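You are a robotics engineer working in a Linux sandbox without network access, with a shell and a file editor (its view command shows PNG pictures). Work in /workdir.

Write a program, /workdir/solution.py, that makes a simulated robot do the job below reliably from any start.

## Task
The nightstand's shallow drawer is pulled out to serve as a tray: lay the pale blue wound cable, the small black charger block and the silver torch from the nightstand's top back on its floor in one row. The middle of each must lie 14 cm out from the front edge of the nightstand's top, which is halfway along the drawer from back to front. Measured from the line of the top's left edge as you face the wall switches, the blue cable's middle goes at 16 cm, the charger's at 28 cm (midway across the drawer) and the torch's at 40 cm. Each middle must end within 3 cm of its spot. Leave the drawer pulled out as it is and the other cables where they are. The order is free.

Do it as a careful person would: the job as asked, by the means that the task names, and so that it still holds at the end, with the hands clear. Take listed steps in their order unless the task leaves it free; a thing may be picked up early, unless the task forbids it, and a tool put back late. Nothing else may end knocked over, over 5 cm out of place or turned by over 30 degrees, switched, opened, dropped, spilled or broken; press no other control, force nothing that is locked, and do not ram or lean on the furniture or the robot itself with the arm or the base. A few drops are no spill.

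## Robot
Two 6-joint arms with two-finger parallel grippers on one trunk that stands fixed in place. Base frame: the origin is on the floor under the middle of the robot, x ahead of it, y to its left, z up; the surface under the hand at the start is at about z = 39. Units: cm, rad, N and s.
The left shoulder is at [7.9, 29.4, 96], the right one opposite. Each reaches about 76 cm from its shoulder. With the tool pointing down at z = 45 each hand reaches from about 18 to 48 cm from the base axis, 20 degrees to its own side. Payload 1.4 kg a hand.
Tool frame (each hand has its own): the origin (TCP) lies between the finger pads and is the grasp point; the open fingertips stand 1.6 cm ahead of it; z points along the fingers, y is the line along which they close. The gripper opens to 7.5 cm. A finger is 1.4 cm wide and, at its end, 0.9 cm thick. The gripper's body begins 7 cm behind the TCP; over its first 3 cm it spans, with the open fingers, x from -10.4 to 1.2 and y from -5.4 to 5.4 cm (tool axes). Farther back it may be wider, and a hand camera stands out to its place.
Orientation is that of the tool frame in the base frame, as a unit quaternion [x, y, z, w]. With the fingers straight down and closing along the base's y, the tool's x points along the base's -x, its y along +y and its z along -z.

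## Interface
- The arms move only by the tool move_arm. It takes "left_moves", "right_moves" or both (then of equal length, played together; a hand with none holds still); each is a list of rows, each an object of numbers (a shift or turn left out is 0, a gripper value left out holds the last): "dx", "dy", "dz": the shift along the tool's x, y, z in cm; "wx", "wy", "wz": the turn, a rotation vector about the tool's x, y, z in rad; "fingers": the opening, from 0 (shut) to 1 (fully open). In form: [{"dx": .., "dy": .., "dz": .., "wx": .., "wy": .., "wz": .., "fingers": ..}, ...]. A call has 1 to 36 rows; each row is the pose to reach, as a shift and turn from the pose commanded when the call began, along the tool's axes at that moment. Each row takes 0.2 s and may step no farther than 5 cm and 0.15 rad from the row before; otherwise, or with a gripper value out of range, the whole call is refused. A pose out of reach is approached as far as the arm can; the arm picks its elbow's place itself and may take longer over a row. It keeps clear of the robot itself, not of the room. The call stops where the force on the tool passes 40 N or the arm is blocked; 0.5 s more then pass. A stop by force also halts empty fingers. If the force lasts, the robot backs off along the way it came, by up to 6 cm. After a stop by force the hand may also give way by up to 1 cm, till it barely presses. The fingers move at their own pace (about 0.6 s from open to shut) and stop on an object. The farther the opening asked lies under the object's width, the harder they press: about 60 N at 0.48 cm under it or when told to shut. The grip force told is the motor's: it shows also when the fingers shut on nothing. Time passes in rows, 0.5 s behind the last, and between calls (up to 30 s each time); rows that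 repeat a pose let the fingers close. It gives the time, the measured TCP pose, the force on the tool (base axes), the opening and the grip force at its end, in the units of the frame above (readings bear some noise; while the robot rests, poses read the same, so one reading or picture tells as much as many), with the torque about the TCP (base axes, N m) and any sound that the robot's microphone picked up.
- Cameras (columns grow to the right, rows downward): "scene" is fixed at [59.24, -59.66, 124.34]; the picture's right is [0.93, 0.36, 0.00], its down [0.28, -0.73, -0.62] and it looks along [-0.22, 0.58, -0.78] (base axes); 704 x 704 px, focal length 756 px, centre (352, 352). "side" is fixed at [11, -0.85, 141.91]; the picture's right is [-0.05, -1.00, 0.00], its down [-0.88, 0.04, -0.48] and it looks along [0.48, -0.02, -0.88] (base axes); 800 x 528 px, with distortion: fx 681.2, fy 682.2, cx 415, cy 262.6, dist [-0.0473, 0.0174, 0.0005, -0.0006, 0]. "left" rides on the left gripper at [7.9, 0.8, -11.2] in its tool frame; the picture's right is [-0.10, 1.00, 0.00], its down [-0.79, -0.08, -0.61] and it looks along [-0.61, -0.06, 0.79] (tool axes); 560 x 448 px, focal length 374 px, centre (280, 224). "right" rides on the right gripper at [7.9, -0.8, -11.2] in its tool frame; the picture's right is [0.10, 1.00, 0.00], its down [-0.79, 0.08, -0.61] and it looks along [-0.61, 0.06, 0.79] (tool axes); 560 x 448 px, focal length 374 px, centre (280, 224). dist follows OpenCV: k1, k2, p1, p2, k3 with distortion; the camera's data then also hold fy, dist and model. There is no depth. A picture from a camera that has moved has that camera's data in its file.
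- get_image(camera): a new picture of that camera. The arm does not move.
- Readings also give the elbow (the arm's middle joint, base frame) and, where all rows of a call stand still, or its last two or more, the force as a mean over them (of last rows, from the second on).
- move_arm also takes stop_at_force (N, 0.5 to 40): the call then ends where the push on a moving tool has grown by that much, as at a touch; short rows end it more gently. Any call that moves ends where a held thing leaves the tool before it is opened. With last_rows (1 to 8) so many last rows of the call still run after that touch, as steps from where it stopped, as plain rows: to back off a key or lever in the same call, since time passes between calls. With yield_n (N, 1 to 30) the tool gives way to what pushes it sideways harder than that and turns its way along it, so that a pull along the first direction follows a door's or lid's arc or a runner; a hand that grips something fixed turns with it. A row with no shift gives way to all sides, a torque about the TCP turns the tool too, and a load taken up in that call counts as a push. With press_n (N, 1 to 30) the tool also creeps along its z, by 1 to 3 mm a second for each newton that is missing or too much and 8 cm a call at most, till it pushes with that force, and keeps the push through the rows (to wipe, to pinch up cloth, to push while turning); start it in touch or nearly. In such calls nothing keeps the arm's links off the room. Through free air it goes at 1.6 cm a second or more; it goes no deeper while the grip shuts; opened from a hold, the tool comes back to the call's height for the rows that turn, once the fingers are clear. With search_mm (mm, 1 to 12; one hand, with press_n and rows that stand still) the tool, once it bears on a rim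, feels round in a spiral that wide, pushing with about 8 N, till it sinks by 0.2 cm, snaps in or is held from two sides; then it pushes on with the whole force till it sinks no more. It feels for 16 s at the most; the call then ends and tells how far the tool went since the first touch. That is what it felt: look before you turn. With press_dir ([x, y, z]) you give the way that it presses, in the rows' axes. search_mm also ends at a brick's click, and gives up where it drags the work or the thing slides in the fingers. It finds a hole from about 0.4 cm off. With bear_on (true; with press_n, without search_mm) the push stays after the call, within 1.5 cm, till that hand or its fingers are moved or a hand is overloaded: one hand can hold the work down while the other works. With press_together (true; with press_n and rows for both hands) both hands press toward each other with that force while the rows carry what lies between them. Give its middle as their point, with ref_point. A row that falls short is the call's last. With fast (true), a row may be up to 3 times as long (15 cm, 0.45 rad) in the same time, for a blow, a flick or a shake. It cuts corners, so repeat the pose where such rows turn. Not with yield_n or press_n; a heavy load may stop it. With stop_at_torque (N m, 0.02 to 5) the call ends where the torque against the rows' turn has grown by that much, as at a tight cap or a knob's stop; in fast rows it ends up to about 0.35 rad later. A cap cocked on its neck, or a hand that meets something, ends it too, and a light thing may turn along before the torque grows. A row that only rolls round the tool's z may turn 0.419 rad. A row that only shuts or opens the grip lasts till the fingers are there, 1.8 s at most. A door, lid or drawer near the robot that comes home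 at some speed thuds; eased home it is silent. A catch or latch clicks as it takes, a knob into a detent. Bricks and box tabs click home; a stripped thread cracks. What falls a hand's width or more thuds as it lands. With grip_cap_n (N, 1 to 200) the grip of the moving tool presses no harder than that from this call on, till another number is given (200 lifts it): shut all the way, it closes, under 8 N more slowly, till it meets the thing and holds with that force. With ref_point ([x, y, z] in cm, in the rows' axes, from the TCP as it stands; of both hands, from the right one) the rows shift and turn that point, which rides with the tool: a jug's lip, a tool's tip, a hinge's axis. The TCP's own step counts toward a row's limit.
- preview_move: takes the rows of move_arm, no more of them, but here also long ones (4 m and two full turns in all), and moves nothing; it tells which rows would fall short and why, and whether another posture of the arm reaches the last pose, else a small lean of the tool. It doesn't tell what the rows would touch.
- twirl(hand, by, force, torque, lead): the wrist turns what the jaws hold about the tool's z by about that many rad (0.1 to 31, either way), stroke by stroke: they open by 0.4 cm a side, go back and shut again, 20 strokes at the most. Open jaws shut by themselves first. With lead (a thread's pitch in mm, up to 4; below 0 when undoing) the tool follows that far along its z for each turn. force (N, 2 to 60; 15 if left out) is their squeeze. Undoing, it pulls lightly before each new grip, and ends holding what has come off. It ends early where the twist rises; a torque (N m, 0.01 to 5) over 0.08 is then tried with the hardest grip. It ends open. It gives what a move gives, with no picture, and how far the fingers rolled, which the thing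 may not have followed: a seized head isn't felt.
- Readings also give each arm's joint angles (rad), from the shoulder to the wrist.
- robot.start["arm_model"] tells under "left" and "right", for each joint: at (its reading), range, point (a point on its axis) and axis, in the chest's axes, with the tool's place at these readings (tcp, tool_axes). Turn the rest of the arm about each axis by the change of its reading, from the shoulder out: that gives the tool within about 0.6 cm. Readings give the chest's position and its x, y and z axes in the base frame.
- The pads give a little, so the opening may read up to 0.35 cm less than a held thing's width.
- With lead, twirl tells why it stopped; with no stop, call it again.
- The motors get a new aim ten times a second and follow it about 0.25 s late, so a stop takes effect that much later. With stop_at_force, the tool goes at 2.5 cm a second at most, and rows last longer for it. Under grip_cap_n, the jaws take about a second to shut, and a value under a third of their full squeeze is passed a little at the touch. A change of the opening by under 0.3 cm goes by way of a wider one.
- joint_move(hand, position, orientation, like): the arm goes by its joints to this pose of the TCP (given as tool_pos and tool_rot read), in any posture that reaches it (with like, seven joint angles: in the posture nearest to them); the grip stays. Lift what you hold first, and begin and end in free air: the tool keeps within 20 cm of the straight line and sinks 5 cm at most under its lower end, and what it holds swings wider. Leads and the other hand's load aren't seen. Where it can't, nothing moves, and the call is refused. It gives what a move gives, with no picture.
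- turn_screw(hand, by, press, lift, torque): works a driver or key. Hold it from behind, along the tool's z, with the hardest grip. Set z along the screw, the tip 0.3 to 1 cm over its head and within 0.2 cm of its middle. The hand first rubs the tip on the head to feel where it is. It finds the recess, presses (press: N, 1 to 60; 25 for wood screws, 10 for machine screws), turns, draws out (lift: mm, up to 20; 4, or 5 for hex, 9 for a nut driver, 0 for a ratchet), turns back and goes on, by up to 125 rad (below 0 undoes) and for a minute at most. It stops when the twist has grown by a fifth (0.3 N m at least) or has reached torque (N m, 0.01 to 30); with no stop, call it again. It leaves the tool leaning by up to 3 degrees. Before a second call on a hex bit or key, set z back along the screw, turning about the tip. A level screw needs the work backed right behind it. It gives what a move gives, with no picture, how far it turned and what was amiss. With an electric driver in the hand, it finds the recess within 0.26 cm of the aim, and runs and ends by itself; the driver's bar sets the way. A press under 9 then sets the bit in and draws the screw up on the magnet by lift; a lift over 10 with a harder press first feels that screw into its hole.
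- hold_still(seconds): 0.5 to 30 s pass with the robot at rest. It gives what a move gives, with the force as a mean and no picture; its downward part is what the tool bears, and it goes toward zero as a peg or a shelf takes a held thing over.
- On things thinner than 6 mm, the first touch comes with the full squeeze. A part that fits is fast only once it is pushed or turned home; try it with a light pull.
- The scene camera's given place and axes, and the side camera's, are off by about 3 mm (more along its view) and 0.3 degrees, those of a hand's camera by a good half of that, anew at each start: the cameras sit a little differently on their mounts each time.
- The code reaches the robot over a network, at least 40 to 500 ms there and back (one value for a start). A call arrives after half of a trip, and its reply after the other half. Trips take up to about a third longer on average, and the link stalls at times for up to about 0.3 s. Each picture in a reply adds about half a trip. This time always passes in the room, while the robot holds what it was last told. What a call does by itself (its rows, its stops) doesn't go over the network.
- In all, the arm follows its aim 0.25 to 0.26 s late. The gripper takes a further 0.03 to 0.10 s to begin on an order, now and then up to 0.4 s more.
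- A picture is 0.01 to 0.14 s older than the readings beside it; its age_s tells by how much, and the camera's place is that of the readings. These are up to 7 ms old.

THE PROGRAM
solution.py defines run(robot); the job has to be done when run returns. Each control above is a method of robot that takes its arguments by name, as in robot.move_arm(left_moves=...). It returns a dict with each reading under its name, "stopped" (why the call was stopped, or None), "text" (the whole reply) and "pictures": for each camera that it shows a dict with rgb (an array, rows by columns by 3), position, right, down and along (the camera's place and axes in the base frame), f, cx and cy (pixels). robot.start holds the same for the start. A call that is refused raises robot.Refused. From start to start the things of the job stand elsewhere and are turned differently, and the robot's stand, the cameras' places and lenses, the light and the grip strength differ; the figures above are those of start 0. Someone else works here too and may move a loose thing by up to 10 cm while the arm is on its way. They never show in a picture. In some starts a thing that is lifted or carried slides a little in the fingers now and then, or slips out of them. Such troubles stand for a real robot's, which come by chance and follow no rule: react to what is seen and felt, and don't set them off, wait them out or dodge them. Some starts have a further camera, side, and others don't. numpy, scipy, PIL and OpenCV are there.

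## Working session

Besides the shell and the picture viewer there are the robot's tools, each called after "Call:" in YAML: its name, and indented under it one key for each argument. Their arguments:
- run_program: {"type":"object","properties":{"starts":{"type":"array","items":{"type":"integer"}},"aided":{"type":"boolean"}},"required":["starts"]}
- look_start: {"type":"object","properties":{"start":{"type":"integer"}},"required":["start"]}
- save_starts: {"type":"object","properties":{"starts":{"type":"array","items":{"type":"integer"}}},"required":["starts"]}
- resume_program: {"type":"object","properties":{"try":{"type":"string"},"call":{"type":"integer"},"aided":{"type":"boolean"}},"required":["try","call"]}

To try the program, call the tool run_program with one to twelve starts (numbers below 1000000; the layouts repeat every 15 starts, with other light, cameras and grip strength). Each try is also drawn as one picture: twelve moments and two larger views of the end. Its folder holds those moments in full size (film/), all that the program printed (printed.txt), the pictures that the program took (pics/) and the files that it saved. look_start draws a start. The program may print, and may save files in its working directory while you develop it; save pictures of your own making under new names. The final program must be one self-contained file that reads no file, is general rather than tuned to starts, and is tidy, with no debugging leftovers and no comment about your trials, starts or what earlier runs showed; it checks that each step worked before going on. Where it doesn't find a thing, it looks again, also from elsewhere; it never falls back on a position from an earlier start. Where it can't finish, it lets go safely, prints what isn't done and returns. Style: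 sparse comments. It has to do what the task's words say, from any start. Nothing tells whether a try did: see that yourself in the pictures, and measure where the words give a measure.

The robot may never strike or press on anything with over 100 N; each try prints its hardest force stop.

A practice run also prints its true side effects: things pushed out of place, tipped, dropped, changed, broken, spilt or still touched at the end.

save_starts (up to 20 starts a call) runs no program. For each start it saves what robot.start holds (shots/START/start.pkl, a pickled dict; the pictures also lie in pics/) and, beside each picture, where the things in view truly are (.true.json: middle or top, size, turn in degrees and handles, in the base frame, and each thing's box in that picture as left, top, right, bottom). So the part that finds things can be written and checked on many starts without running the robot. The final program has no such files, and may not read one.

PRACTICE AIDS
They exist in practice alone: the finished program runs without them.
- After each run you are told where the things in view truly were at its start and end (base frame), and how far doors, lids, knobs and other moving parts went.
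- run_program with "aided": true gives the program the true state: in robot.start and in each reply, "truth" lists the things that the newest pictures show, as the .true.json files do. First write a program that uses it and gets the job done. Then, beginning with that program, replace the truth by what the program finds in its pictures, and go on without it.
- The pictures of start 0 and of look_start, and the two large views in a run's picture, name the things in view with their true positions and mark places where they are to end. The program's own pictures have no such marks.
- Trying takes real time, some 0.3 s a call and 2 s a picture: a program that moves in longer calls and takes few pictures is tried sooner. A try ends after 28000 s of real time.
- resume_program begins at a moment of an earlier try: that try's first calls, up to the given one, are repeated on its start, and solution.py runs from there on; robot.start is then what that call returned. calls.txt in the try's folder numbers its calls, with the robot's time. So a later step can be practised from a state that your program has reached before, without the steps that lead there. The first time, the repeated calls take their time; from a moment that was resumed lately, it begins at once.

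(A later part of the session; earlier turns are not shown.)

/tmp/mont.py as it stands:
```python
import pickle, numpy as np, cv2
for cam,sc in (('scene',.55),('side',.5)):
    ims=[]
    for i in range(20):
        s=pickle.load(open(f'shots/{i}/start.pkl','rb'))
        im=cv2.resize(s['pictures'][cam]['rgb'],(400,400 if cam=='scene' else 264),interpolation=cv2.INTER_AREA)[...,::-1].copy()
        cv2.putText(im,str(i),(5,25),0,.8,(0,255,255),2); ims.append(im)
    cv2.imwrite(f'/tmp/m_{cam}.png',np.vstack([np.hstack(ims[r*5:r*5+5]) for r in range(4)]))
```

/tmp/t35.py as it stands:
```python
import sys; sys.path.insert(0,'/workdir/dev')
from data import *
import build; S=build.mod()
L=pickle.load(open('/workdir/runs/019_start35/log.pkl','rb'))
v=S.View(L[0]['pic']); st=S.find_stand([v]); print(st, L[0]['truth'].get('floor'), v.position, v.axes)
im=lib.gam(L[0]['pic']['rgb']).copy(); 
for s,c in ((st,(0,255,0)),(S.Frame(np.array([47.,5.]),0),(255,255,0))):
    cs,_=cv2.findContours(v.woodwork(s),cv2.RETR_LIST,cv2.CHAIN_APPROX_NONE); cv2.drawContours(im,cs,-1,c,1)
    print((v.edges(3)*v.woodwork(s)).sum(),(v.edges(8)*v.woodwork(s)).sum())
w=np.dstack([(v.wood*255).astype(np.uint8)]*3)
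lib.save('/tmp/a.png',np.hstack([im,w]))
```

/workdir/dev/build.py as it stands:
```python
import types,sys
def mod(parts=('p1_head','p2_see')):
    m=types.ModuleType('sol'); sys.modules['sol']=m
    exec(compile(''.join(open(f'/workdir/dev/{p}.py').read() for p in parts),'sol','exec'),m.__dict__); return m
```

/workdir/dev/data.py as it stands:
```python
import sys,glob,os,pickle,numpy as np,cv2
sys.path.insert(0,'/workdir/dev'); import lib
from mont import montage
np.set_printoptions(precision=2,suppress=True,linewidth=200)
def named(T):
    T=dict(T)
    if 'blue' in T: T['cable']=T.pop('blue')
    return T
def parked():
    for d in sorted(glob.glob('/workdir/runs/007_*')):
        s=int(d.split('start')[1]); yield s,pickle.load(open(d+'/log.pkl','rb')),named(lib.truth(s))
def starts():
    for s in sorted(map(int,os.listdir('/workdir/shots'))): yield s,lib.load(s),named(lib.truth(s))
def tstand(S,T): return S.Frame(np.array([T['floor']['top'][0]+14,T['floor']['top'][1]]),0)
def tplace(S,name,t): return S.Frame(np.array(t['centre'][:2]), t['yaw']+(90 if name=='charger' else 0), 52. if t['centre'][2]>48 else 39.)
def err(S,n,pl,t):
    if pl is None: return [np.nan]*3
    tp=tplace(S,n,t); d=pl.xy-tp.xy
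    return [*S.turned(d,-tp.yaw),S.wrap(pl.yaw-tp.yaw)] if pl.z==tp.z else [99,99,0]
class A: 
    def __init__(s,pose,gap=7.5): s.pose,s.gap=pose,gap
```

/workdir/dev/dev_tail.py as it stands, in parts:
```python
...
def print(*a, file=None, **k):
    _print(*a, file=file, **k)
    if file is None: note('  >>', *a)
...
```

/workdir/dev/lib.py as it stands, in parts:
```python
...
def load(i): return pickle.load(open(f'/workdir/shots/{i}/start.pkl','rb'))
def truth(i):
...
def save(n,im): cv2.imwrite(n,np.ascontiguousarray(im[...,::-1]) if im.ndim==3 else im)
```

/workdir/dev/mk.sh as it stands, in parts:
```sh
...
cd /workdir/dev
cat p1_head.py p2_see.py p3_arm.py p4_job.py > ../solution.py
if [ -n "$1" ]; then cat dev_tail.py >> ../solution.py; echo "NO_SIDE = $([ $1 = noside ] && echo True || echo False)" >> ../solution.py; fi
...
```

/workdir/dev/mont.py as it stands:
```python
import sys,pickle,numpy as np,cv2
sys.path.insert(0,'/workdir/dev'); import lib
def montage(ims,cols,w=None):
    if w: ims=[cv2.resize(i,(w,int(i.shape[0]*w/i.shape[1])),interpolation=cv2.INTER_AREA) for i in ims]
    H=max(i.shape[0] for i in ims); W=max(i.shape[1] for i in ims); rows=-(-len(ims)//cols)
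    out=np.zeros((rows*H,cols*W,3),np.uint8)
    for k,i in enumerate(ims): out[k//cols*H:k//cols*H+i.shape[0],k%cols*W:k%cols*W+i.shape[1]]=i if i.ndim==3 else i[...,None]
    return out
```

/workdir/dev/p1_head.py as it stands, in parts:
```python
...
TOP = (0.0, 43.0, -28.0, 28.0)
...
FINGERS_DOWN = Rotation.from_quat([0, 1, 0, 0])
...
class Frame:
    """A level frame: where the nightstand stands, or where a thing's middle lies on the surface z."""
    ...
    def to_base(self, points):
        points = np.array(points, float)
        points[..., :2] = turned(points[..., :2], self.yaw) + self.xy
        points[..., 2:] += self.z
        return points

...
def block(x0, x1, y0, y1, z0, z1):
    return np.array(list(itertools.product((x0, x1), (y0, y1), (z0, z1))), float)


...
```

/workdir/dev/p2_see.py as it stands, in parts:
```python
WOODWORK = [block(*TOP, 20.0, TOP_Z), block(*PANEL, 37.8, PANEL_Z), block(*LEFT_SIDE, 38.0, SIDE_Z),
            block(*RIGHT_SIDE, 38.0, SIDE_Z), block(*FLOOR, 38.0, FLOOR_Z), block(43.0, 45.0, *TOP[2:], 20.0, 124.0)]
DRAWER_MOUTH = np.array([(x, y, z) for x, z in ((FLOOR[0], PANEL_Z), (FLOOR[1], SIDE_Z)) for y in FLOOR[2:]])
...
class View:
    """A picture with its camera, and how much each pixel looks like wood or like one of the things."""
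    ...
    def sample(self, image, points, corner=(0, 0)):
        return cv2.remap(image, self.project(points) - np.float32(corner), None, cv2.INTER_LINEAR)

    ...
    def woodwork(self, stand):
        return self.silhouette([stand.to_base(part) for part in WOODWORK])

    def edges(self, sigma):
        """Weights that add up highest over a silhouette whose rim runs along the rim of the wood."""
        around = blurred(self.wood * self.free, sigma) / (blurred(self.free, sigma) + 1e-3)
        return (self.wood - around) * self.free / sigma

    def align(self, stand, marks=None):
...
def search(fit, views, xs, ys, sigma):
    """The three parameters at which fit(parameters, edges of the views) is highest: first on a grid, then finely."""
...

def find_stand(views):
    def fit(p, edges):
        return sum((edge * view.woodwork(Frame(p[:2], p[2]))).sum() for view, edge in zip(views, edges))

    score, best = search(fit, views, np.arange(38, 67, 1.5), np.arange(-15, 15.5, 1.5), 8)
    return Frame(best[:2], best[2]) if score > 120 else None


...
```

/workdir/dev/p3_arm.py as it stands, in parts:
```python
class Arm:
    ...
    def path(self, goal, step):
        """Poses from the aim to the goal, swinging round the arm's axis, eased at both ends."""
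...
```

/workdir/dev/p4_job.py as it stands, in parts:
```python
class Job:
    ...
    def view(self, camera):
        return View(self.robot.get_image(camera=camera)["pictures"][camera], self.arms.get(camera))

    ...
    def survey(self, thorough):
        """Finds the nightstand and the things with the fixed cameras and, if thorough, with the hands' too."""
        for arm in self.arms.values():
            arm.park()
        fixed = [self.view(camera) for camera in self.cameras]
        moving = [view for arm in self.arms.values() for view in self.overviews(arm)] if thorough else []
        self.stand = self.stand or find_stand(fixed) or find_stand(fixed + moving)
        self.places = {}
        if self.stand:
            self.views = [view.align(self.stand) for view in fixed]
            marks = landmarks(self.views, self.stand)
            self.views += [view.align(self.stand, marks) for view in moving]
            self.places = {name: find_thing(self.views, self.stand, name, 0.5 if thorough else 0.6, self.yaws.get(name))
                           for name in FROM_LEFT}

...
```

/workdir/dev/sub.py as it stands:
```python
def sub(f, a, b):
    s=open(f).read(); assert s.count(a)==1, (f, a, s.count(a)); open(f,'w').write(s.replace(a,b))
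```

View /tmp/a.png

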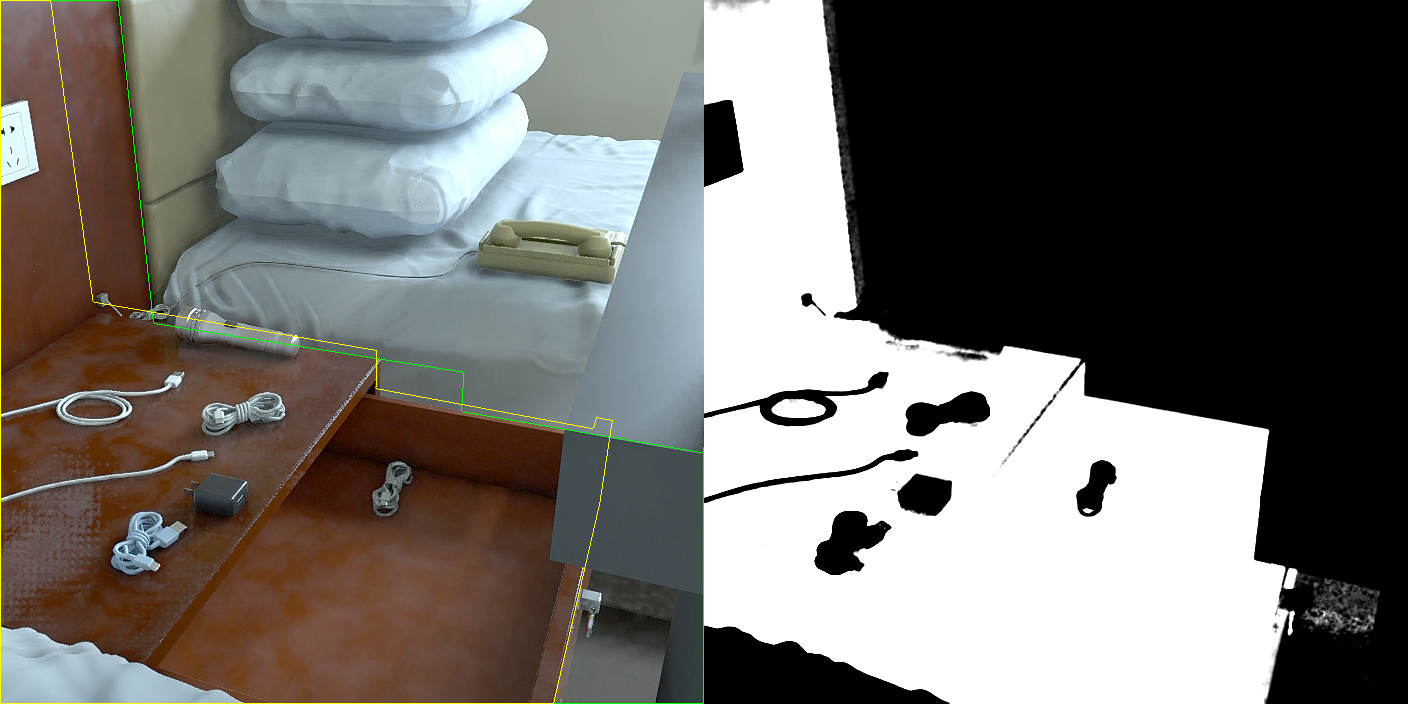

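```bash
cd /workdir; cat > /tmp/cams.py <<'E'
import glob,json,numpy as np
np.set_printoptions(precision=2,suppress=True,linewidth=200)
rows={}
for f in glob.glob('/workdir/shots/*/pics/000_scene.json')+glob.glob('/workdir/runs/*/pics/000_scene.json'):
    s=int(f.split('/')[3].split('start')[-1]); d=json.load(open(f))
    import os
    g=f.replace('scene','side'); e=json.load(open(g)) if os.path.exists(g) else None
    rows[s]=(np.round(d['position']),np.round(d['along'],2),round(d['f']), e and np.round(e['position']))
for s in sorted(rows): print(s,s%15,*rows[s])
E
python /tmp/cams.py
```

```text
0 0 [ 59. -60. 124.] [-0.22  0.58 -0.78] 756 [ 11.  -1. 142.]
1 1 [ 61. -72. 106.] [-0.25  0.8  -0.55] 717 [ 59.   8. 146.]
2 2 [ 41. -60. 122.] [ 0.02  0.7  -0.71] 622 [ 60.   5. 147.]
3 3 [ 62. -75. 109.] [-0.2   0.8  -0.56] 666 [ 70. -24. 144.]
4 4 [ 42. -70. 107.] [ 0.02  0.81 -0.59] 655 [ 36.   6. 145.]
5 5 [ 64. -60. 117.] [-0.28  0.67 -0.69] 746 [ 69.   3. 144.]
6 6 [ 55. -69. 121.] [-0.1   0.69 -0.71] 716 [ 52.  -1. 148.]
7 7 [ 38. -69. 112.] [ 0.1   0.82 -0.57] 640 [ 77.   2. 141.]
8 8 [ 67. -41. 129.] [-0.31  0.4  -0.86] 818 [ 58.  19. 146.]
9 9 [ 36.  87. 147.] [ 0.03 -0.72 -0.69] 967 [ 29.   0. 144.]
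10 10 [ 71. -61. 121.] [-0.3   0.6  -0.75] 796 [ 71.   7. 145.]
11 11 [ 50.  60. 116.] [-0.18 -0.78 -0.6 ] 732 [ 51.  -2. 147.]
12 12 [ 36. -85. 142.] [ 0.08  0.7  -0.71] 961 [ 34.  -8. 146.]
13 13 [ 32. -54. 131.] [ 0.19  0.54 -0.82] 619 [ 72. -31. 177.]
14 14 [ 75. -61. 114.] [-0.36  0.64 -0.68] 828 [ 50. -16. 145.]
15 0 [ 40.  64. 112.] [-0.06 -0.83 -0.55] 748 [ 61.  -8. 144.]
16 1 [ 58. -73. 105.] [-0.2   0.82 -0.54] 696 [ 54. -13. 146.]
17 2 [ 77.  45. 129.] [-0.28 -0.56 -0.78] 940 [ 66. -14. 144.]
18 3 [ 65. -75. 108.] [-0.24  0.8  -0.55] 681 [ 37.   5. 151.]
19 4 [ 70. -58. 115.] [-0.34  0.63 -0.69] 828 [ 83. -11. 215.]
21 6 [ 36.  66. 108.] [ 0.01 -0.87 -0.49] 827 [ 61. -19. 146.]
22 7 [ 44.  90. 142.] [-0.03 -0.78 -0.63] 967 [ 85.   3. 175.]
23 8 [ 31. -69. 105.] [ 0.11  0.81 -0.57] 615 [ 62.   6. 145.]
24 9 [ 34. -68. 155.] [ 0.07  0.59 -0.81] 967 [ 60.   1. 143.]
25 10 [ 75. -59. 122.] [-0.34  0.55 -0.76] 779 [ 59.  -3. 149.]
26 11 [ 58. -73. 113.] [-0.22  0.71 -0.67] 781 [ 67.  -3. 143.]
27 12 [ 54.  60. 126.] [-0.13 -0.67 -0.74] 742 [ 72.  -5. 143.]
28 13 [ 69. -65. 118.] [-0.29  0.64 -0.71] 788 [ 63.   7. 145.]
29 14 [ 58. -67. 112.] [-0.13  0.77 -0.62] 734 [ 79.   1. 140.]
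30 0 [ 40. -64. 124.] [ 0.02  0.7  -0.72] 640 [ 59.  -4. 145.]
32 2 [ 60. -95. 131.] [-0.17  0.8  -0.58] 967 [ 52.   7. 148.]
35 5 [ 13.  75. 104.] [ 0.32 -0.83 -0.45] 905 [ 69.  20. 143.]
36 6 [ 64. -60. 128.] [-0.23  0.52 -0.82] 816 [ 52.  -1. 148.]
42 12 [ 81. -37. 127.] [-0.38  0.36 -0.85] 820 [ 51.  12. 147.]
44 14 [ 81. -57. 115.] [-0.41  0.59 -0.7 ] 797 [ 57.  -5. 146.]
57 12 [ 83. -34. 128.] [-0.39  0.33 -0.86] 831 [ 71.  25. 141.]
59 14 [ 71. -95. 131.] [-0.22  0.77 -0.59] 967 [ 57.  -2. 146.]
74 14 [ 62. -69. 108.] [-0.19  0.8  -0.58] 748 [ 52.  -4. 146.]
1000 10 [ 68. -60. 124.] [-0.26  0.58 -0.77] 804 [ 73.  -6. 181.]
1001 11 [ 18. -70. 116.] [ 0.36  0.71 -0.61] 793 [ 58.  -9. 146.]
1002 12 [ 40. -85. 143.] [ 0.04  0.72 -0.7 ] 964 [ 69.  -3. 144.]
1003 13 [ 71. -97. 135.] [-0.23  0.74 -0.63] 967 [ 65.  16. 143.]
1004 14 [ 80. -39. 129.] [-0.31  0.42 -0.85] 761 [ 77. -24. 217.]
1005 0 [ 66.  59. 112.] [-0.32 -0.76 -0.57] 682 [ 61. -16. 144.]
1006 1 [ 51. -76. 103.] [-0.12  0.86 -0.49] 657 [ 66.   6. 144.]
1007 2 [ 66. -59. 117.] [-0.3   0.65 -0.7 ] 771 [ 51.   3. 149.]
1008 3 [ 32.  53. 132.] [ 0.14 -0.67 -0.73] 830 [ 70.  -3. 147.]
1009 4 [ 46. -72. 104.] [-0.03  0.83 -0.56] 657 [ 69.  -9. 141.]
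1010 5 [ 67.  63. 120.] [-0.3  -0.69 -0.66] 698 [ 36.  -6. 149.]
1011 6 [ 66. -75. 111.] [-0.25  0.75 -0.62] 791 [ 66. -23. 144.]
1012 7 [ 18. -66. 110.] [ 0.43  0.72 -0.55] 829 [ 46.  -8. 147.]
1013 8 [ 36.  79. 104.] [-0.02 -0.89 -0.46] 801 [ 62.   9. 145.]
1014 9 [ 70. -38. 127.] [-0.32  0.41 -0.85] 860 [ 79. -33. 211.]
1015 10 [ 70.  75. 153.] [-0.21 -0.64 -0.74] 966 [ 51. -15. 149.]
1016 11 [ 40. -59. 130.] [ 0.1   0.58 -0.8 ] 876 [ 61.  -3. 145.]
1017 12 [ 39. -97. 127.] [ 0.05  0.82 -0.57] 942 [ 64. -11. 144.]
1018 13 [  46. -108.  124.] [ 0.01  0.83 -0.55] 942 [ 65.  -8. 145.]
1019 14 [ 75. -64. 110.] [-0.36  0.69 -0.63] 847 [ 85.  -9. 175.]
731000 5 [ 54. -69. 109.] [-0.14  0.81 -0.56] 655 [ 23.  13. 147.]
731001 6 [ 33. -78. 110.] [ 0.17  0.79 -0.58] 642 [ 70.  22. 177.]
731002 7 [ 27. -97. 131.] [ 0.16  0.77 -0.62] 957 [ 72. -14. 142.]
731003 8 [ 32.  78. 105.] [ 0.02 -0.89 -0.46] 819 [ 29.  -9. 146.]
731004 9 [ 84.  44. 123.] [-0.4  -0.53 -0.75] 967 [ 29.  10. 144.]
731005 10 [ 26.  67. 111.] [ 0.16 -0.84 -0.52] 852 [ 60.   1. 148.]
731006 11 [ 59. -74. 112.] [-0.22  0.75 -0.62] 775 [ 70.  -5. 142.]
731007 12 [ 56. -65. 110.] [-0.13  0.8  -0.58] 664 [ 57.   5. 148.]
731008 13 [ 56. -70. 116.] [-0.13  0.74 -0.66] 680 [ 52.  -4. 148.]
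731009 14 [ 56. -64. 117.] [-0.1   0.74 -0.67] 731 [ 55.  -9. 146.]
731010 0 [ 54. -78. 103.] [-0.15  0.84 -0.53] 671 [ 66.  -7. 143.]
731011 1 [ 41.  58. 125.] [-0.06 -0.71 -0.7 ] 760 [ 68.  -7. 143.]
731012 2 [ 72. -48. 126.] [-0.35  0.46 -0.81] 778 [ 58.  10. 147.]
731013 3 [ 38. -79. 106.] [ 0.08  0.84 -0.54] 593 [ 69.  -7. 147.]
731014 4 [ 82. -30. 130.] [-0.39  0.31 -0.86] 749 [ 76.  23. 174.]
731015 5 [ 57.  84. 153.] [-0.15 -0.67 -0.73] 967 [ 69.   5. 145.]
731016 6 [ 77. -46. 132.] [-0.34  0.37 -0.86] 696 [ 48.   5. 148.]
731017 7 [ 14. -58. 118.] [ 0.46  0.63 -0.63] 831 [ 69.   3. 144.]
731018 8 [ 79. -33. 128.] [-0.42  0.34 -0.84] 724 [ 27.   9. 147.]
731019 9 [ 62. -46. 124.] [-0.27  0.54 -0.8 ] 821 [ 42.  18. 144.]
```

```bash
cd /workdir/dev; cat > /tmp/t36.py <<'E'
import sys; sys.path.insert(0,'/workdir/dev')
from data import *
import build; S=build.mod()
# wall plane rectification, stand frame x=43
def wall(pic,st,x=43):
    v=S.View(pic); ys=np.arange(50,-50,-.25); zs=np.arange(125,35,-.25)
    Y,Z=np.meshgrid(ys,zs); P=st.to_base(np.dstack([np.full_like(Y,x),Y,Z]))
    im=lib.gam(v.sample(pic['rgb'],P)).copy()
    for y in (40,30,28,-28,-30,-40): cv2.line(im,(int((50-y)*4),0),(int((50-y)*4),12),(0,255,0),1)
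    return im
ims=[]
L=pickle.load(open('/workdir/runs/019_start35/log.pkl','rb'))
ims.append(wall(L[0]['pic'],S.Frame(np.array([47.,5.1]),0)))
for s,St,T in starts():
    if s in (1001,1012,731017,731005,1008,13,1016): ims.append(wall(St['pictures']['scene'],tstand(S,T)))
lib.save('/tmp/a.png',np.vstack([np.hstack(ims[:4]),np.hstack(ims[4:8])]))
E
python /tmp/t36.py
```

```text
(no output)
```

View /tmp/a.png

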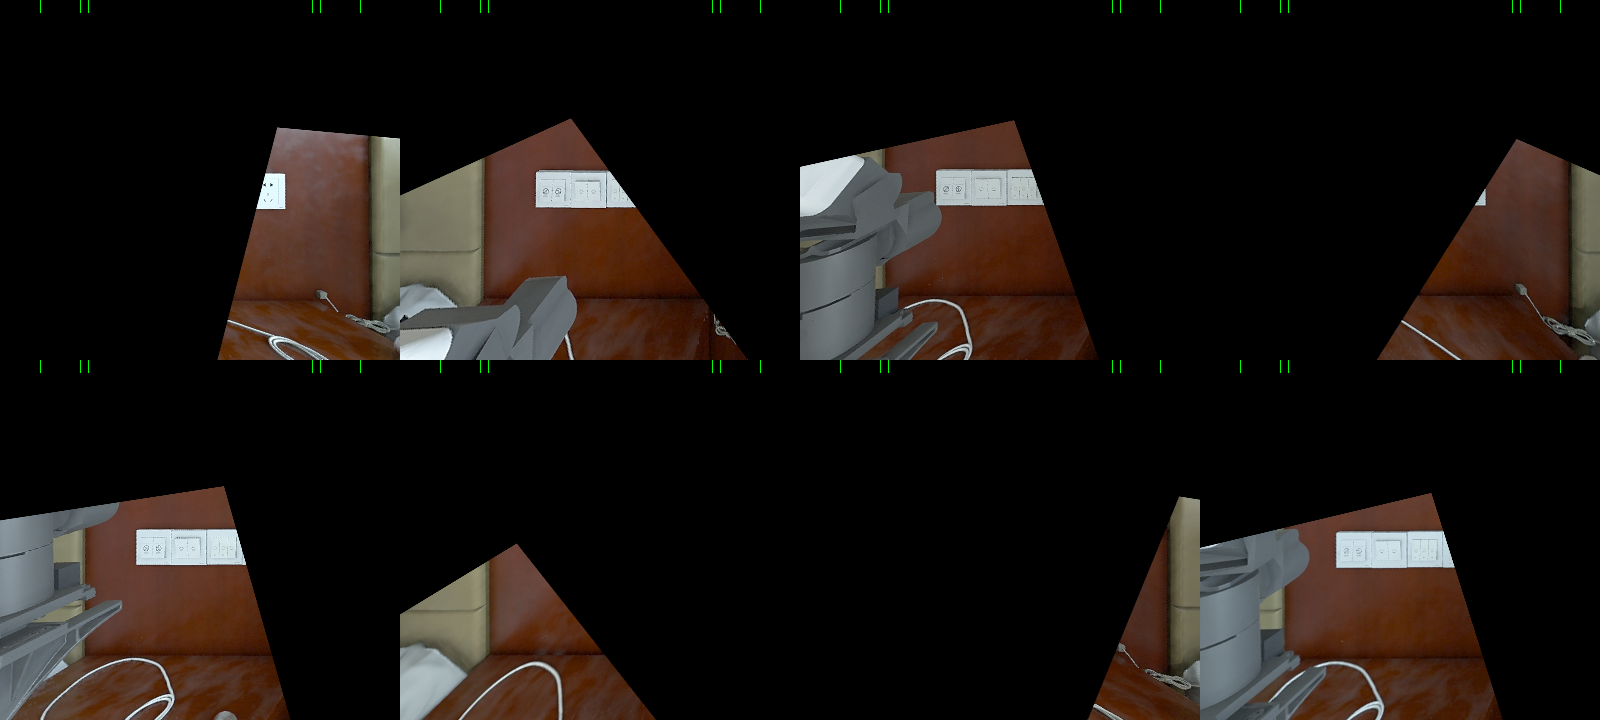

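Call:
save_starts:
  starts: [2000,2001,2002,2003,2004,2005,2006,2007,2008,2009,2010,2011,2012,2013,2014,2015,2016,2017,2018,2019]

```text
shots/2000: start.pkl, pics/000_scene.true.json, pics/000_right.true.json, pics/000_left.true.json, pics/000_side.true.json
shots/2001: start.pkl, pics/000_scene.true.json, pics/000_right.true.json, pics/000_left.true.json, pics/000_side.true.json
shots/2002: start.pkl, pics/000_scene.true.json, pics/000_right.true.json, pics/000_left.true.json, pics/000_side.true.json
shots/2003: start.pkl, pics/000_scene.true.json, pics/000_right.true.json, pics/000_left.true.json, pics/000_side.true.json
shots/2004: start.pkl, pics/000_scene.true.json, pics/000_right.true.json, pics/000_left.true.json, pics/000_side.true.json
shots/2005: start.pkl, pics/000_scene.true.json, pics/000_right.true.json, pics/000_left.true.json, pics/000_side.true.json
shots/2006: start.pkl, pics/000_scene.true.json, pics/000_right.true.json, pics/000_left.true.json, pics/000_side.true.json
shots/2007: start.pkl, pics/000_scene.true.json, pics/000_right.true.json, pics/000_left.true.json, pics/000_side.true.json
shots/2008: start.pkl, pics/000_scene.true.json, pics/000_right.true.json, pics/000_left.true.json, pics/000_side.true.json
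shots/2009: start.pkl, pics/000_scene.true.json, pics/000_right.true.json, pics/000_left.true.json, pics/000_side.true.json
shots/2010: start.pkl, pics/000_scene.true.json, pics/000_right.true.json, pics/000_left.true.json, pics/000_side.true.json
shots/2011: start.pkl, pics/000_scene.true.json, pics/000_right.true.json, pics/000_left.true.json, pics/000_side.true.json
shots/2012: start.pkl, pics/000_scene.true.json, pics/000_right.true.json, pics/000_left.true.json, pics/000_side.true.json
shots/2013: start.pkl, pics/000_scene.true.json, pics/000_right.true.json, pics/000_left.true.json, pics/000_side.true.json
shots/2014: start.pkl, pics/000_scene.true.json, pics/000_right.true.json, pics/000_left.true.json, pics/000_side.true.json
shots/2015: start.pkl, pics/000_scene.true.json, pics/000_right.true.json, pics/000_left.true.json, pics/000_side.true.json
shots/2016: start.pkl, pics/000_scene.true.json, pics/000_right.true.json, pics/000_left.true.json, pics/000_side.true.json
shots/2017: start.pkl, pics/000_scene.true.json, pics/000_right.true.json, pics/000_left.true.json, pics/000_side.true.json
shots/2018: start.pkl, pics/000_scene.true.json, pics/000_right.true.json, pics/000_left.true.json, pics/000_side.true.json
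shots/2019: start.pkl, pics/000_scene.true.json, pics/000_right.true.json, pics/000_left.true.json, pics/000_side.true.json
```

Call:
save_starts:
  starts: [2020,2021,2022,2023,2024,2025,2026,2027,2028,2029,2030,2031,2032,2033,2034,2035,2036,2037,2038,2039]

```text
shots/2020: start.pkl, pics/000_scene.true.json, pics/000_right.true.json, pics/000_left.true.json, pics/000_side.true.json
shots/2021: start.pkl, pics/000_scene.true.json, pics/000_right.true.json, pics/000_left.true.json, pics/000_side.true.json
shots/2022: start.pkl, pics/000_scene.true.json, pics/000_right.true.json, pics/000_left.true.json, pics/000_side.true.json
shots/2023: start.pkl, pics/000_scene.true.json, pics/000_right.true.json, pics/000_left.true.json, pics/000_side.true.json
shots/2024: start.pkl, pics/000_scene.true.json, pics/000_right.true.json, pics/000_left.true.json, pics/000_side.true.json
shots/2025: start.pkl, pics/000_scene.true.json, pics/000_right.true.json, pics/000_left.true.json, pics/000_side.true.json
shots/2026: start.pkl, pics/000_scene.true.json, pics/000_right.true.json, pics/000_left.true.json, pics/000_side.true.json
shots/2027: start.pkl, pics/000_scene.true.json, pics/000_right.true.json, pics/000_left.true.json, pics/000_side.true.json
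shots/2028: start.pkl, pics/000_scene.true.json, pics/000_right.true.json, pics/000_left.true.json, pics/000_side.true.json
shots/2029: start.pkl, pics/000_scene.true.json, pics/000_right.true.json, pics/000_left.true.json, pics/000_side.true.json
shots/2030: start.pkl, pics/000_scene.true.json, pics/000_right.true.json, pics/000_left.true.json, pics/000_side.true.json
shots/2031: start.pkl, pics/000_scene.true.json, pics/000_right.true.json, pics/000_left.true.json, pics/000_side.true.json
shots/2032: start.pkl, pics/000_scene.true.json, pics/000_right.true.json, pics/000_left.true.json, pics/000_side.true.json
shots/2033: start.pkl, pics/000_scene.true.json, pics/000_right.true.json, pics/000_left.true.json, pics/000_side.true.json
shots/2034: start.pkl, pics/000_scene.true.json, pics/000_right.true.json, pics/000_left.true.json, pics/000_side.true.json
shots/2035: start.pkl, pics/000_scene.true.json, pics/000_right.true.json, pics/000_left.true.json, pics/000_side.true.json
shots/2036: start.pkl, pics/000_scene.true.json, pics/000_right.true.json, pics/000_left.true.json, pics/000_side.true.json
shots/2037: start.pkl, pics/000_scene.true.json, pics/000_right.true.json, pics/000_left.true.json, pics/000_side.true.json
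shots/2038: start.pkl, pics/000_scene.true.json, pics/000_right.true.json, pics/000_left.true.json, pics/000_side.true.json
shots/2039: start.pkl, pics/000_scene.true.json, pics/000_right.true.json, pics/000_left.true.json, pics/000_side.true.json
```

```bash
cd /workdir/dev; cp p?_*.py old/; python - <<'E'
from sub import sub
sub('p2_see.py', "block(43.0, 45.0, *TOP[2:], 20.0, 124.0)]", "block(43.0, 45.0, -42.7, 28.7, 20.0, 124.0)]")
E
cat > t_stand.py <<'E'
from data import *
import build,time; S=build.mod(); R=[]
from multiprocessing import Pool
def one(s):
    St,T=lib.load(s),named(lib.truth(s))
    if 'floor' not in T: return s,None
    e=np.array([T['floor']['top'][0]+14,T['floor']['top'][1]])
    V=[S.View(St['pictures'][c]) for c in ('scene','side')]
    out=[]
    for vs in ([V[0]],V):
        st=S.find_stand(vs); out.append([*(st.xy-e),st.yaw,sum((v.edges(3)*v.woodwork(st)).sum() for v in vs)] if st else [np.nan]*4)
    return s,np.array(out)
with Pool(2) as p:
    for s,out in p.imap(one,sorted(map(int,os.listdir('/workdir/shots')))):
        if out is None: print(s,'nofloor'); continue
        R.append(out)
        if not np.abs(out[:,:3]).max()<1.2: print(s,out.ravel())
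R=np.array(R); print(len(R),np.nanmean(R,0),np.nanstd(R,0),np.nanmin(R,0),np.nanmax(R,0),sep='\n')
E
time python t_stand.py; python /tmp/t35.py
```

```text
16 [ -0.08  -1.62  -0.52 229.23  -0.2   -0.21   0.04 398.99]
2003 [  0.18  -0.95  -1.44 245.49  -0.08  -0.05  -0.28 424.3 ]
2018 [ 15.73   1.66  -0.11 204.03   0.33   0.1   -0.41 437.4 ]
2021 [ -0.76   1.34  -1.29 185.18  -0.05   0.23   0.43 308.65]
2023 [  0.68   2.42  -0.16 311.21   0.55   0.08   1.21 392.75]
2036 [  0.29  -0.11  -1.98 226.04  -0.41   0.2   -0.11 462.68]
731003 [  0.72   1.28   1.13 212.97   0.43   0.03   0.53 276.14]
100
[[  0.21   0.04  -0.11 289.9 ]
 [  0.03   0.04   0.05 490.58]]
[[ 1.61  0.61  0.48 64.32]
 [ 0.31  0.29  0.34 76.86]]
[[ -0.94  -1.62  -1.98 153.68]
 [ -0.87  -0.74  -0.89 276.14]]
[[ 15.73   2.42   1.13 423.49]
 [  0.86   0.87   1.21 656.6 ]]
Frame(xy=array([46.3,  6.5]), yaw=np.float64(-0.0167844708166213), z=0.0) {'name': 'nightstand drawer', 'top': [33.0, 5.1, 39.0], 'size': [47.1, 28.0], 'yaw': -90.0} [ 12.97  74.59 104.01] [[-0.93 -0.36  0.  ]
 [-0.16  0.42 -0.89]
 [ 0.32 -0.83 -0.45]]
261.00116 267.84293
122.23277 159.99957
real	1m55.456s
user	3m43.302s
sys	0m2.371s
```

```bash
cd /workdir/dev; python - <<'E'
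from sub import sub
sub('p2_see.py', '''def find_stand(views):
    def fit(p, edges):
        return sum((edge * view.woodwork(Frame(p[:2], p[2]))).sum() for view, edge in zip(views, edges))

    score, best = search(fit, views, np.arange(38, 67, 1.5), np.arange(-15, 15.5, 1.5), 8)
    return Frame(best[:2], best[2]) if score > 120 else None
''', '''def find_stand(fixed, moving):
    """Where the nightstand stands: roughly by all views, then finely by those of the fixed cameras."""
    def fit(p, edges):
        return sum((edge * view.woodwork(Frame(p[:2], p[2]))).sum() for view, edge in zip(fixed + moving, edges))

    score, rough = search(fit, fixed + moving, np.arange(38, 67, 1.5), np.arange(-15, 15.5, 1.5), 8)
    near = np.linspace(-3, 3, 5)
    fixed_score, fine = search(fit, fixed, rough[0] + near, rough[1] + near, 8)
    best = fine if fixed_score > 120 and np.linalg.norm((fine - rough)[:2]) < 6 else rough
    return Frame(best[:2], best[2]) if score > 120 else None
''')
sub('p4_job.py', "self.stand = self.stand or find_stand(fixed) or find_stand(fixed + moving)", "self.stand = self.stand or find_stand(fixed, moving)")
E
cat > t_stand2.py <<'E'
from data import *
import build,time; S=build.mod(); R=[]
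from multiprocessing import Pool
from scipy.spatial.transform import Rotation
def arm(St,h):
    turn = Rotation.from_quat(St[f"{h}_tool_rot"]) * S.FINGERS_DOWN.inv()
    return A(np.r_[St[f"{h}_tool_pos"], turn.as_euler("ZYX", degrees=True) * (1, -1, 1)])
def one(s):
    if isinstance(s,str):
        L=pickle.load(open(f'/workdir/runs/{s}/log.pkl','rb'))[:5]; T=L[-1]['truth']
        F=[S.View(L[0]['pic'])]; M=[S.View(e['pic'],A(e['poses'][e['cam']])) for e in L[1:]]
    else:
        St,T=lib.load(s),named(lib.truth(s))
        F=[S.View(St['pictures']['scene'])]; M=[S.View(St['pictures'][h],arm(St,h)) for h in S.HANDS]
    e=np.array([T['floor']['top'][0]+14,T['floor']['top'][1]])
    out=[]; t=time.process_time()
    for vs in ((F,M),(M,[])):
        st=S.find_stand(*vs); out.append([*(st.xy-e),st.yaw,time.process_time()-t] if st else [np.nan]*4)
    return s,np.array(out)
with Pool(2) as p:
    for s,out in p.imap(one,[os.path.basename(d) for d in glob.glob('/workdir/runs/019_*')]+list(range(2000,2040))):
        R.append(out)
        if isinstance(s,str) or not np.abs(out[0,:3]).max()<1.2: print(s,out.ravel())
R=np.array(R); print(len(R),np.nanmean(R,0),np.nanstd(R,0),np.nanmin(R,0),np.nanmax(R,0),sep='\n')
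E
time python t_stand2.py
```

```text
019_start30 [ 0.04 -0.12 -0.25  3.38 -0.02 -0.86  1.37  5.69]
019_start36 [ 0.46  0.02  0.25  3.15  0.78 -0.28  0.42  5.81]
019_start35 [ 6.97 -1.69 -4.39  3.23 -6.68 -1.31  0.07  5.62]
019_start32 [ 0.43 -0.57 -0.67  3.02 -0.15  1.15  1.69  5.99]
019_start57 [ 0.16 -0.72 -0.67  3.3  -1.13  0.02 -1.89  5.83]
019_start74 [ 0.93 -0.42 -0.99  3.04  2.1   1.88  3.13  5.65]
2003 [ 0.21 -0.91 -1.56  1.97 -1.57  0.38  1.93  3.18]
2018 [15.71 -0.59 -0.09  1.94 -1.79 -0.04  1.78  3.14]
2021 [-0.65  1.35 -1.21  1.91   nan   nan   nan   nan]
2023 [ 0.7   2.42 -0.2   2.09   nan   nan   nan   nan]
46
[[ 0.61 -0.06 -0.17  2.09]
 [-0.21  0.33  0.83  3.59]]
[[2.49 0.7  0.78 0.43]
 [4.51 1.04 2.16 0.94]]
[[ -0.83  -1.69  -4.39   1.77]
 [-20.82  -1.31  -6.14   2.96]]
[[15.71  2.42  0.66  3.38]
 [11.9   2.62  5.24  5.99]]
real	1m25.991s
user	2m46.059s
sys	0m1.045s
```

```bash
cd /workdir/dev; cat > /tmp/t37.py <<'E'
import sys; sys.path.insert(0,'/workdir/dev')
from data import *
import build; S=build.mod()
L=pickle.load(open('/workdir/runs/019_start35/log.pkl','rb'))[:5]
F=[S.View(L[0]['pic'])]; M=[S.View(e['pic'],A(e['poses'][e['cam']])) for e in L[1:]]
def draw(pic,v,sts):
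    im=lib.gam(pic['rgb']).copy(); im[v.free<.5]//=2
    for s,c in zip(sts,((0,255,0),(255,255,0))):
        cs,_=cv2.findContours(v.woodwork(s),cv2.RETR_LIST,cv2.CHAIN_APPROX_NONE); cv2.drawContours(im,cs,-1,c,2)
    print([(round((v.edges(3)*v.woodwork(s)).sum()),round((v.edges(8)*v.woodwork(s)).sum())) for s in sts])
    return im
sts=[S.find_stand(F,M),S.Frame(np.array([47,5.1]),0)]
ims=[draw(e['pic'],v,sts) for e,v in zip(L,F+M)]
St,T=lib.load(2018),named(lib.truth(2018)); v=S.View(St['pictures']['scene'])
ims.append(draw(St['pictures']['scene'],v,[S.find_stand([v],[]),tstand(S,T)]))
lib.save('/tmp/a.png',montage(ims,3,500))
E
python /tmp/t37.py
```

```text
[(178, 175), (132, 168)]
[(37, 36), (33, 27)]
[(45, 46), (37, 39)]
[(54, 58), (80, 89)]
[(62, 54), (35, 17)]
[(221, 202), (114, 128)]
```

View /tmp/a.png

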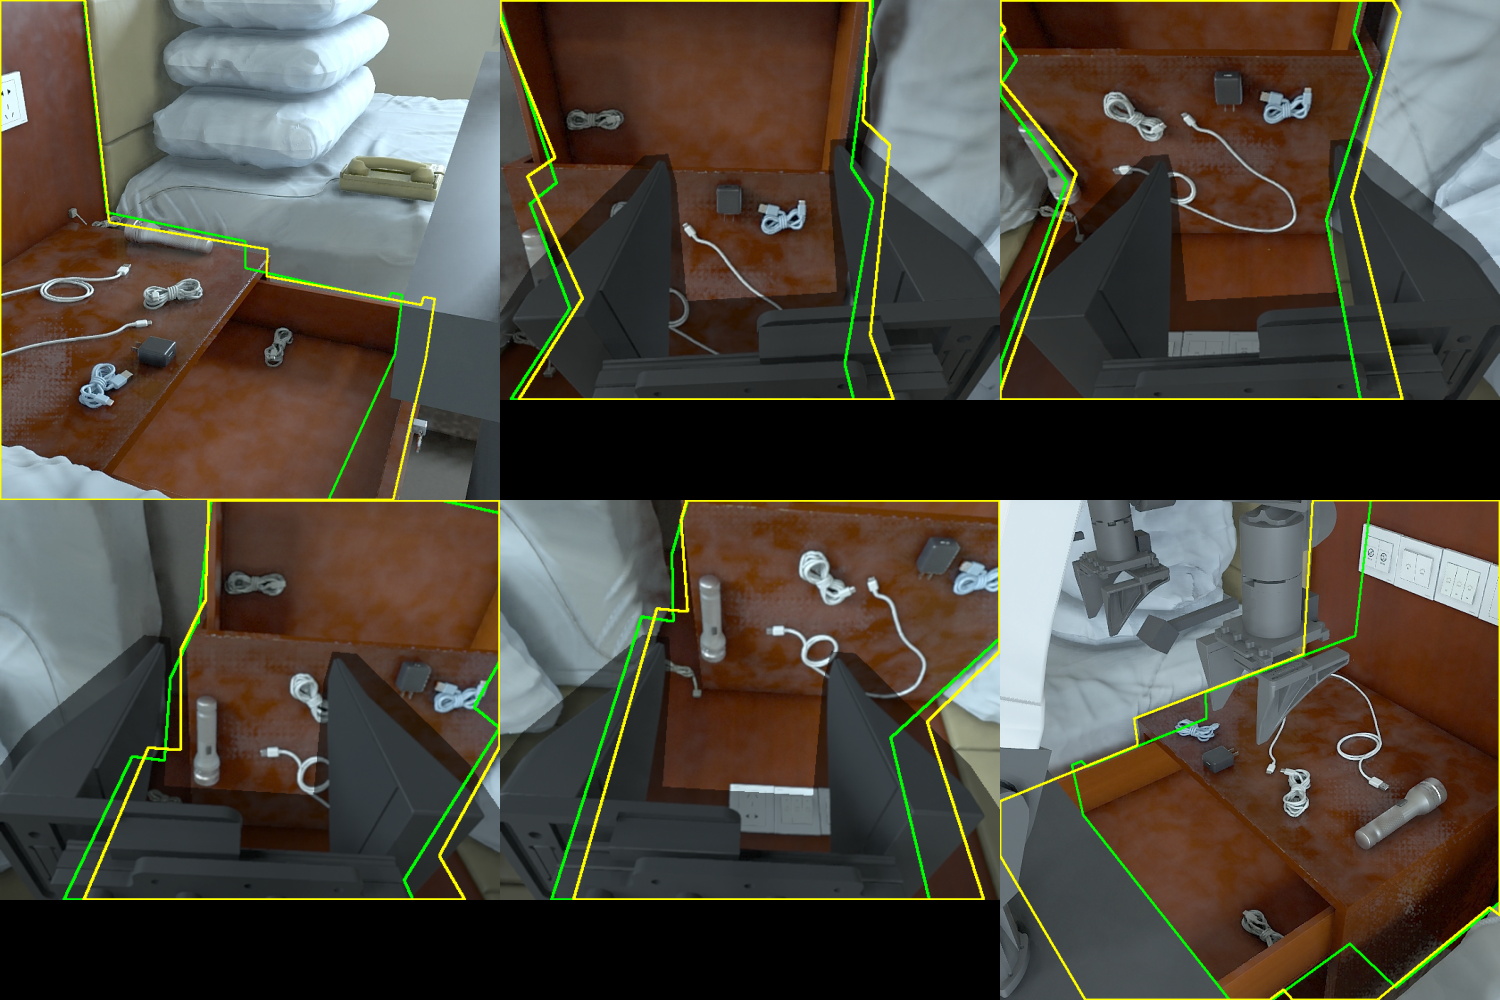

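```bash
cd /workdir/dev; python - <<'E'
from sub import sub
sub('p2_see.py', '''        """Weights that add up highest over a silhouette whose rim runs along the rim of the wood."""''', '''        """Weights that add up highest over a silhouette that covers the wood and runs along its rim."""''')
sub('p2_see.py', '''        return (self.wood - around) * self.free / sigma
''', '''        return ((self.wood - around) / sigma + 0.03 * (around > 0.95)) * self.free
''')
E
grep -n "edges" p2_see.py
```

```text
103:    def edges(self, sigma):
112:        def fit(angles, edges):
115:            score = (edges[0] * self.woodwork(stand)).sum() - 4 * (angles @ angles) / self.play**2
117:                score -= self.sample(edges[0], marks[None]).sum() * (CELL * self.scale(marks.mean(0))) ** 2
156:    """The three parameters at which fit(parameters, edges of the views) is highest: first on a grid, then finely."""
157:    coarse, fine = ([view.edges(s) for view in views] for s in (sigma, 3))
169:    def fit(p, edges):
170:        return sum((edge * view.woodwork(Frame(p[:2], p[2]))).sum() for view, edge in zip(fixed + moving, edges))
```

```bash
cd /workdir/dev; python - <<'E'
from sub import sub
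sub('p2_see.py', '''        return sum((edge * view.woodwork(Frame(p[:2], p[2]))).sum() for view, edge in zip(fixed + moving, edges))
''', '''        stand = Frame(p[:2], p[2])
        return sum((edge * view.woodwork(stand)).sum() - edge.sum() for view, edge in zip(fixed + moving, edges))
''')
E
time python t_stand2.py; sed -i 's/S.find_stand(vs)/S.find_stand(vs,[])/; s/sum((v.edges(3)\*v.woodwork(st)).sum()/sum((v.edges(3)*(v.woodwork(st)-1.)).sum()/' t_stand.py; time python t_stand.py
```

```text
019_start30 [-0.01 -0.14 -0.29  3.62   nan   nan   nan   nan]
019_start36 [ 0.49  0.01  0.26  3.77  1.83 -0.24  0.51  7.5 ]
019_start35 [nan nan nan nan nan nan nan nan]
019_start32 [ 0.41 -0.58 -0.68  3.88   nan   nan   nan   nan]
019_start57 [ 0.19 -0.62 -0.45  4.44   nan   nan   nan   nan]
019_start74 [nan nan nan nan nan nan nan nan]
2003 [ 0.13 -1.07 -1.35  2.55   nan   nan   nan   nan]
2008 [nan nan nan nan nan nan nan nan]
2010 [nan nan nan nan nan nan nan nan]
2018 [nan nan nan nan nan nan nan nan]
2021 [nan nan nan nan nan nan nan nan]
2023 [ 0.67  2.42 -0.15  2.55   nan   nan   nan   nan]
2028 [nan nan nan nan nan nan nan nan]
2035 [nan nan nan nan nan nan nan nan]
2036 [nan nan nan nan nan nan nan nan]
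46
[[ 0.12 -0.02 -0.04  2.82]
 [ 1.83 -0.24  0.51  7.5 ]]
[[0.38 0.65 0.39 0.44]
 [0.   0.   0.   0.  ]]
[[-0.83 -1.07 -1.35  2.34]
 [ 1.83 -0.24  0.51  7.5 ]]
[[ 0.85  2.42  0.55  4.44]
 [ 1.83 -0.24  0.51  7.5 ]]
11 [   nan    nan    nan    nan   0.31  -0.04   0.18 265.82]
16 [ -0.07  -1.66  -0.52 187.79  -0.21  -0.2    0.02 313.2 ]
1005 [nan nan nan nan nan nan nan nan]
1010 [   nan    nan    nan    nan   0.21   0.16  -0.01 294.4 ]
2003 [  0.2   -0.88  -1.48 193.2   -0.09  -0.04  -0.27 336.51]
2010 [   nan    nan    nan    nan  -0.2   -0.37  -0.29 270.15]
2018 [   nan    nan    nan    nan   0.32   0.17  -0.43 306.22]
2021 [nan nan nan nan nan nan nan nan]
2023 [  0.69   2.44  -0.2  242.75   0.57   2.38  -0.03 206.94]
2028 [   nan    nan    nan    nan   0.03  -0.18  -0.07 233.65]
2036 [   nan    nan    nan    nan  -0.48   0.23  -0.2  303.54]
731003 [  0.7    1.28   1.15 167.09  -0.27  -0.35  -0.26 184.73]
731017 [   nan    nan    nan    nan  -0.11  -0.17   0.2  266.81]
100
[[  0.07   0.02  -0.08 235.7 ]
 [  0.01   0.06   0.01 377.88]]
[[ 0.39  0.58  0.4  55.63]
 [ 0.31  0.37  0.31 76.42]]
[[ -0.94  -1.66  -1.48 123.89]
 [ -0.91  -0.64  -0.65 184.73]]
[[  1.15   2.44   1.15 372.82]
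 [  0.88   2.38   0.67 554.45]]
real	1m56.415s
user	3m46.209s
sys	0m1.729s

real	3m40.987s
user	7m8.529s
sys	0m3.127s
```

```bash
cd /workdir/dev; cat > /tmp/t38.py <<'E'
import sys; sys.path.insert(0,'/workdir/dev')
from data import *
import build; S=build.mod()
def draw(pic,v,st):
    im=lib.gam(pic['rgb']).copy(); im[v.free<.5]//=2
    sil=v.woodwork(st)
    cs,_=cv2.findContours(sil,cv2.RETR_LIST,cv2.CHAIN_APPROX_NONE); cv2.drawContours(im,cs,-1,(255,255,0),1)
    w=(v.wood*v.free*(1-sil))[...,None]; im=(im*(1-w)+w*np.array([255,0,255])).astype(np.uint8)
    return im
ims=[]
for s,c in ((1005,'scene'),(1005,'side'),(2021,'scene'),(2021,'side'),(2023,'scene'),(2023,'side')):
    St,T=lib.load(s),named(lib.truth(s)); v=S.View(St['pictures'][c]); ims.append(draw(St['pictures'][c],v,tstand(S,T)))
L=pickle.load(open('/workdir/runs/019_start74/log.pkl','rb'))[:5]
for e in L[2:5]: ims.append(draw(e['pic'],S.View(e['pic'],A(e['poses'][e['cam']])),tstand(S,L[-1]['truth'])))
lib.save('/tmp/a.png',montage(ims,3,500))
E
python /tmp/t38.py
```

```text
(no output)
```

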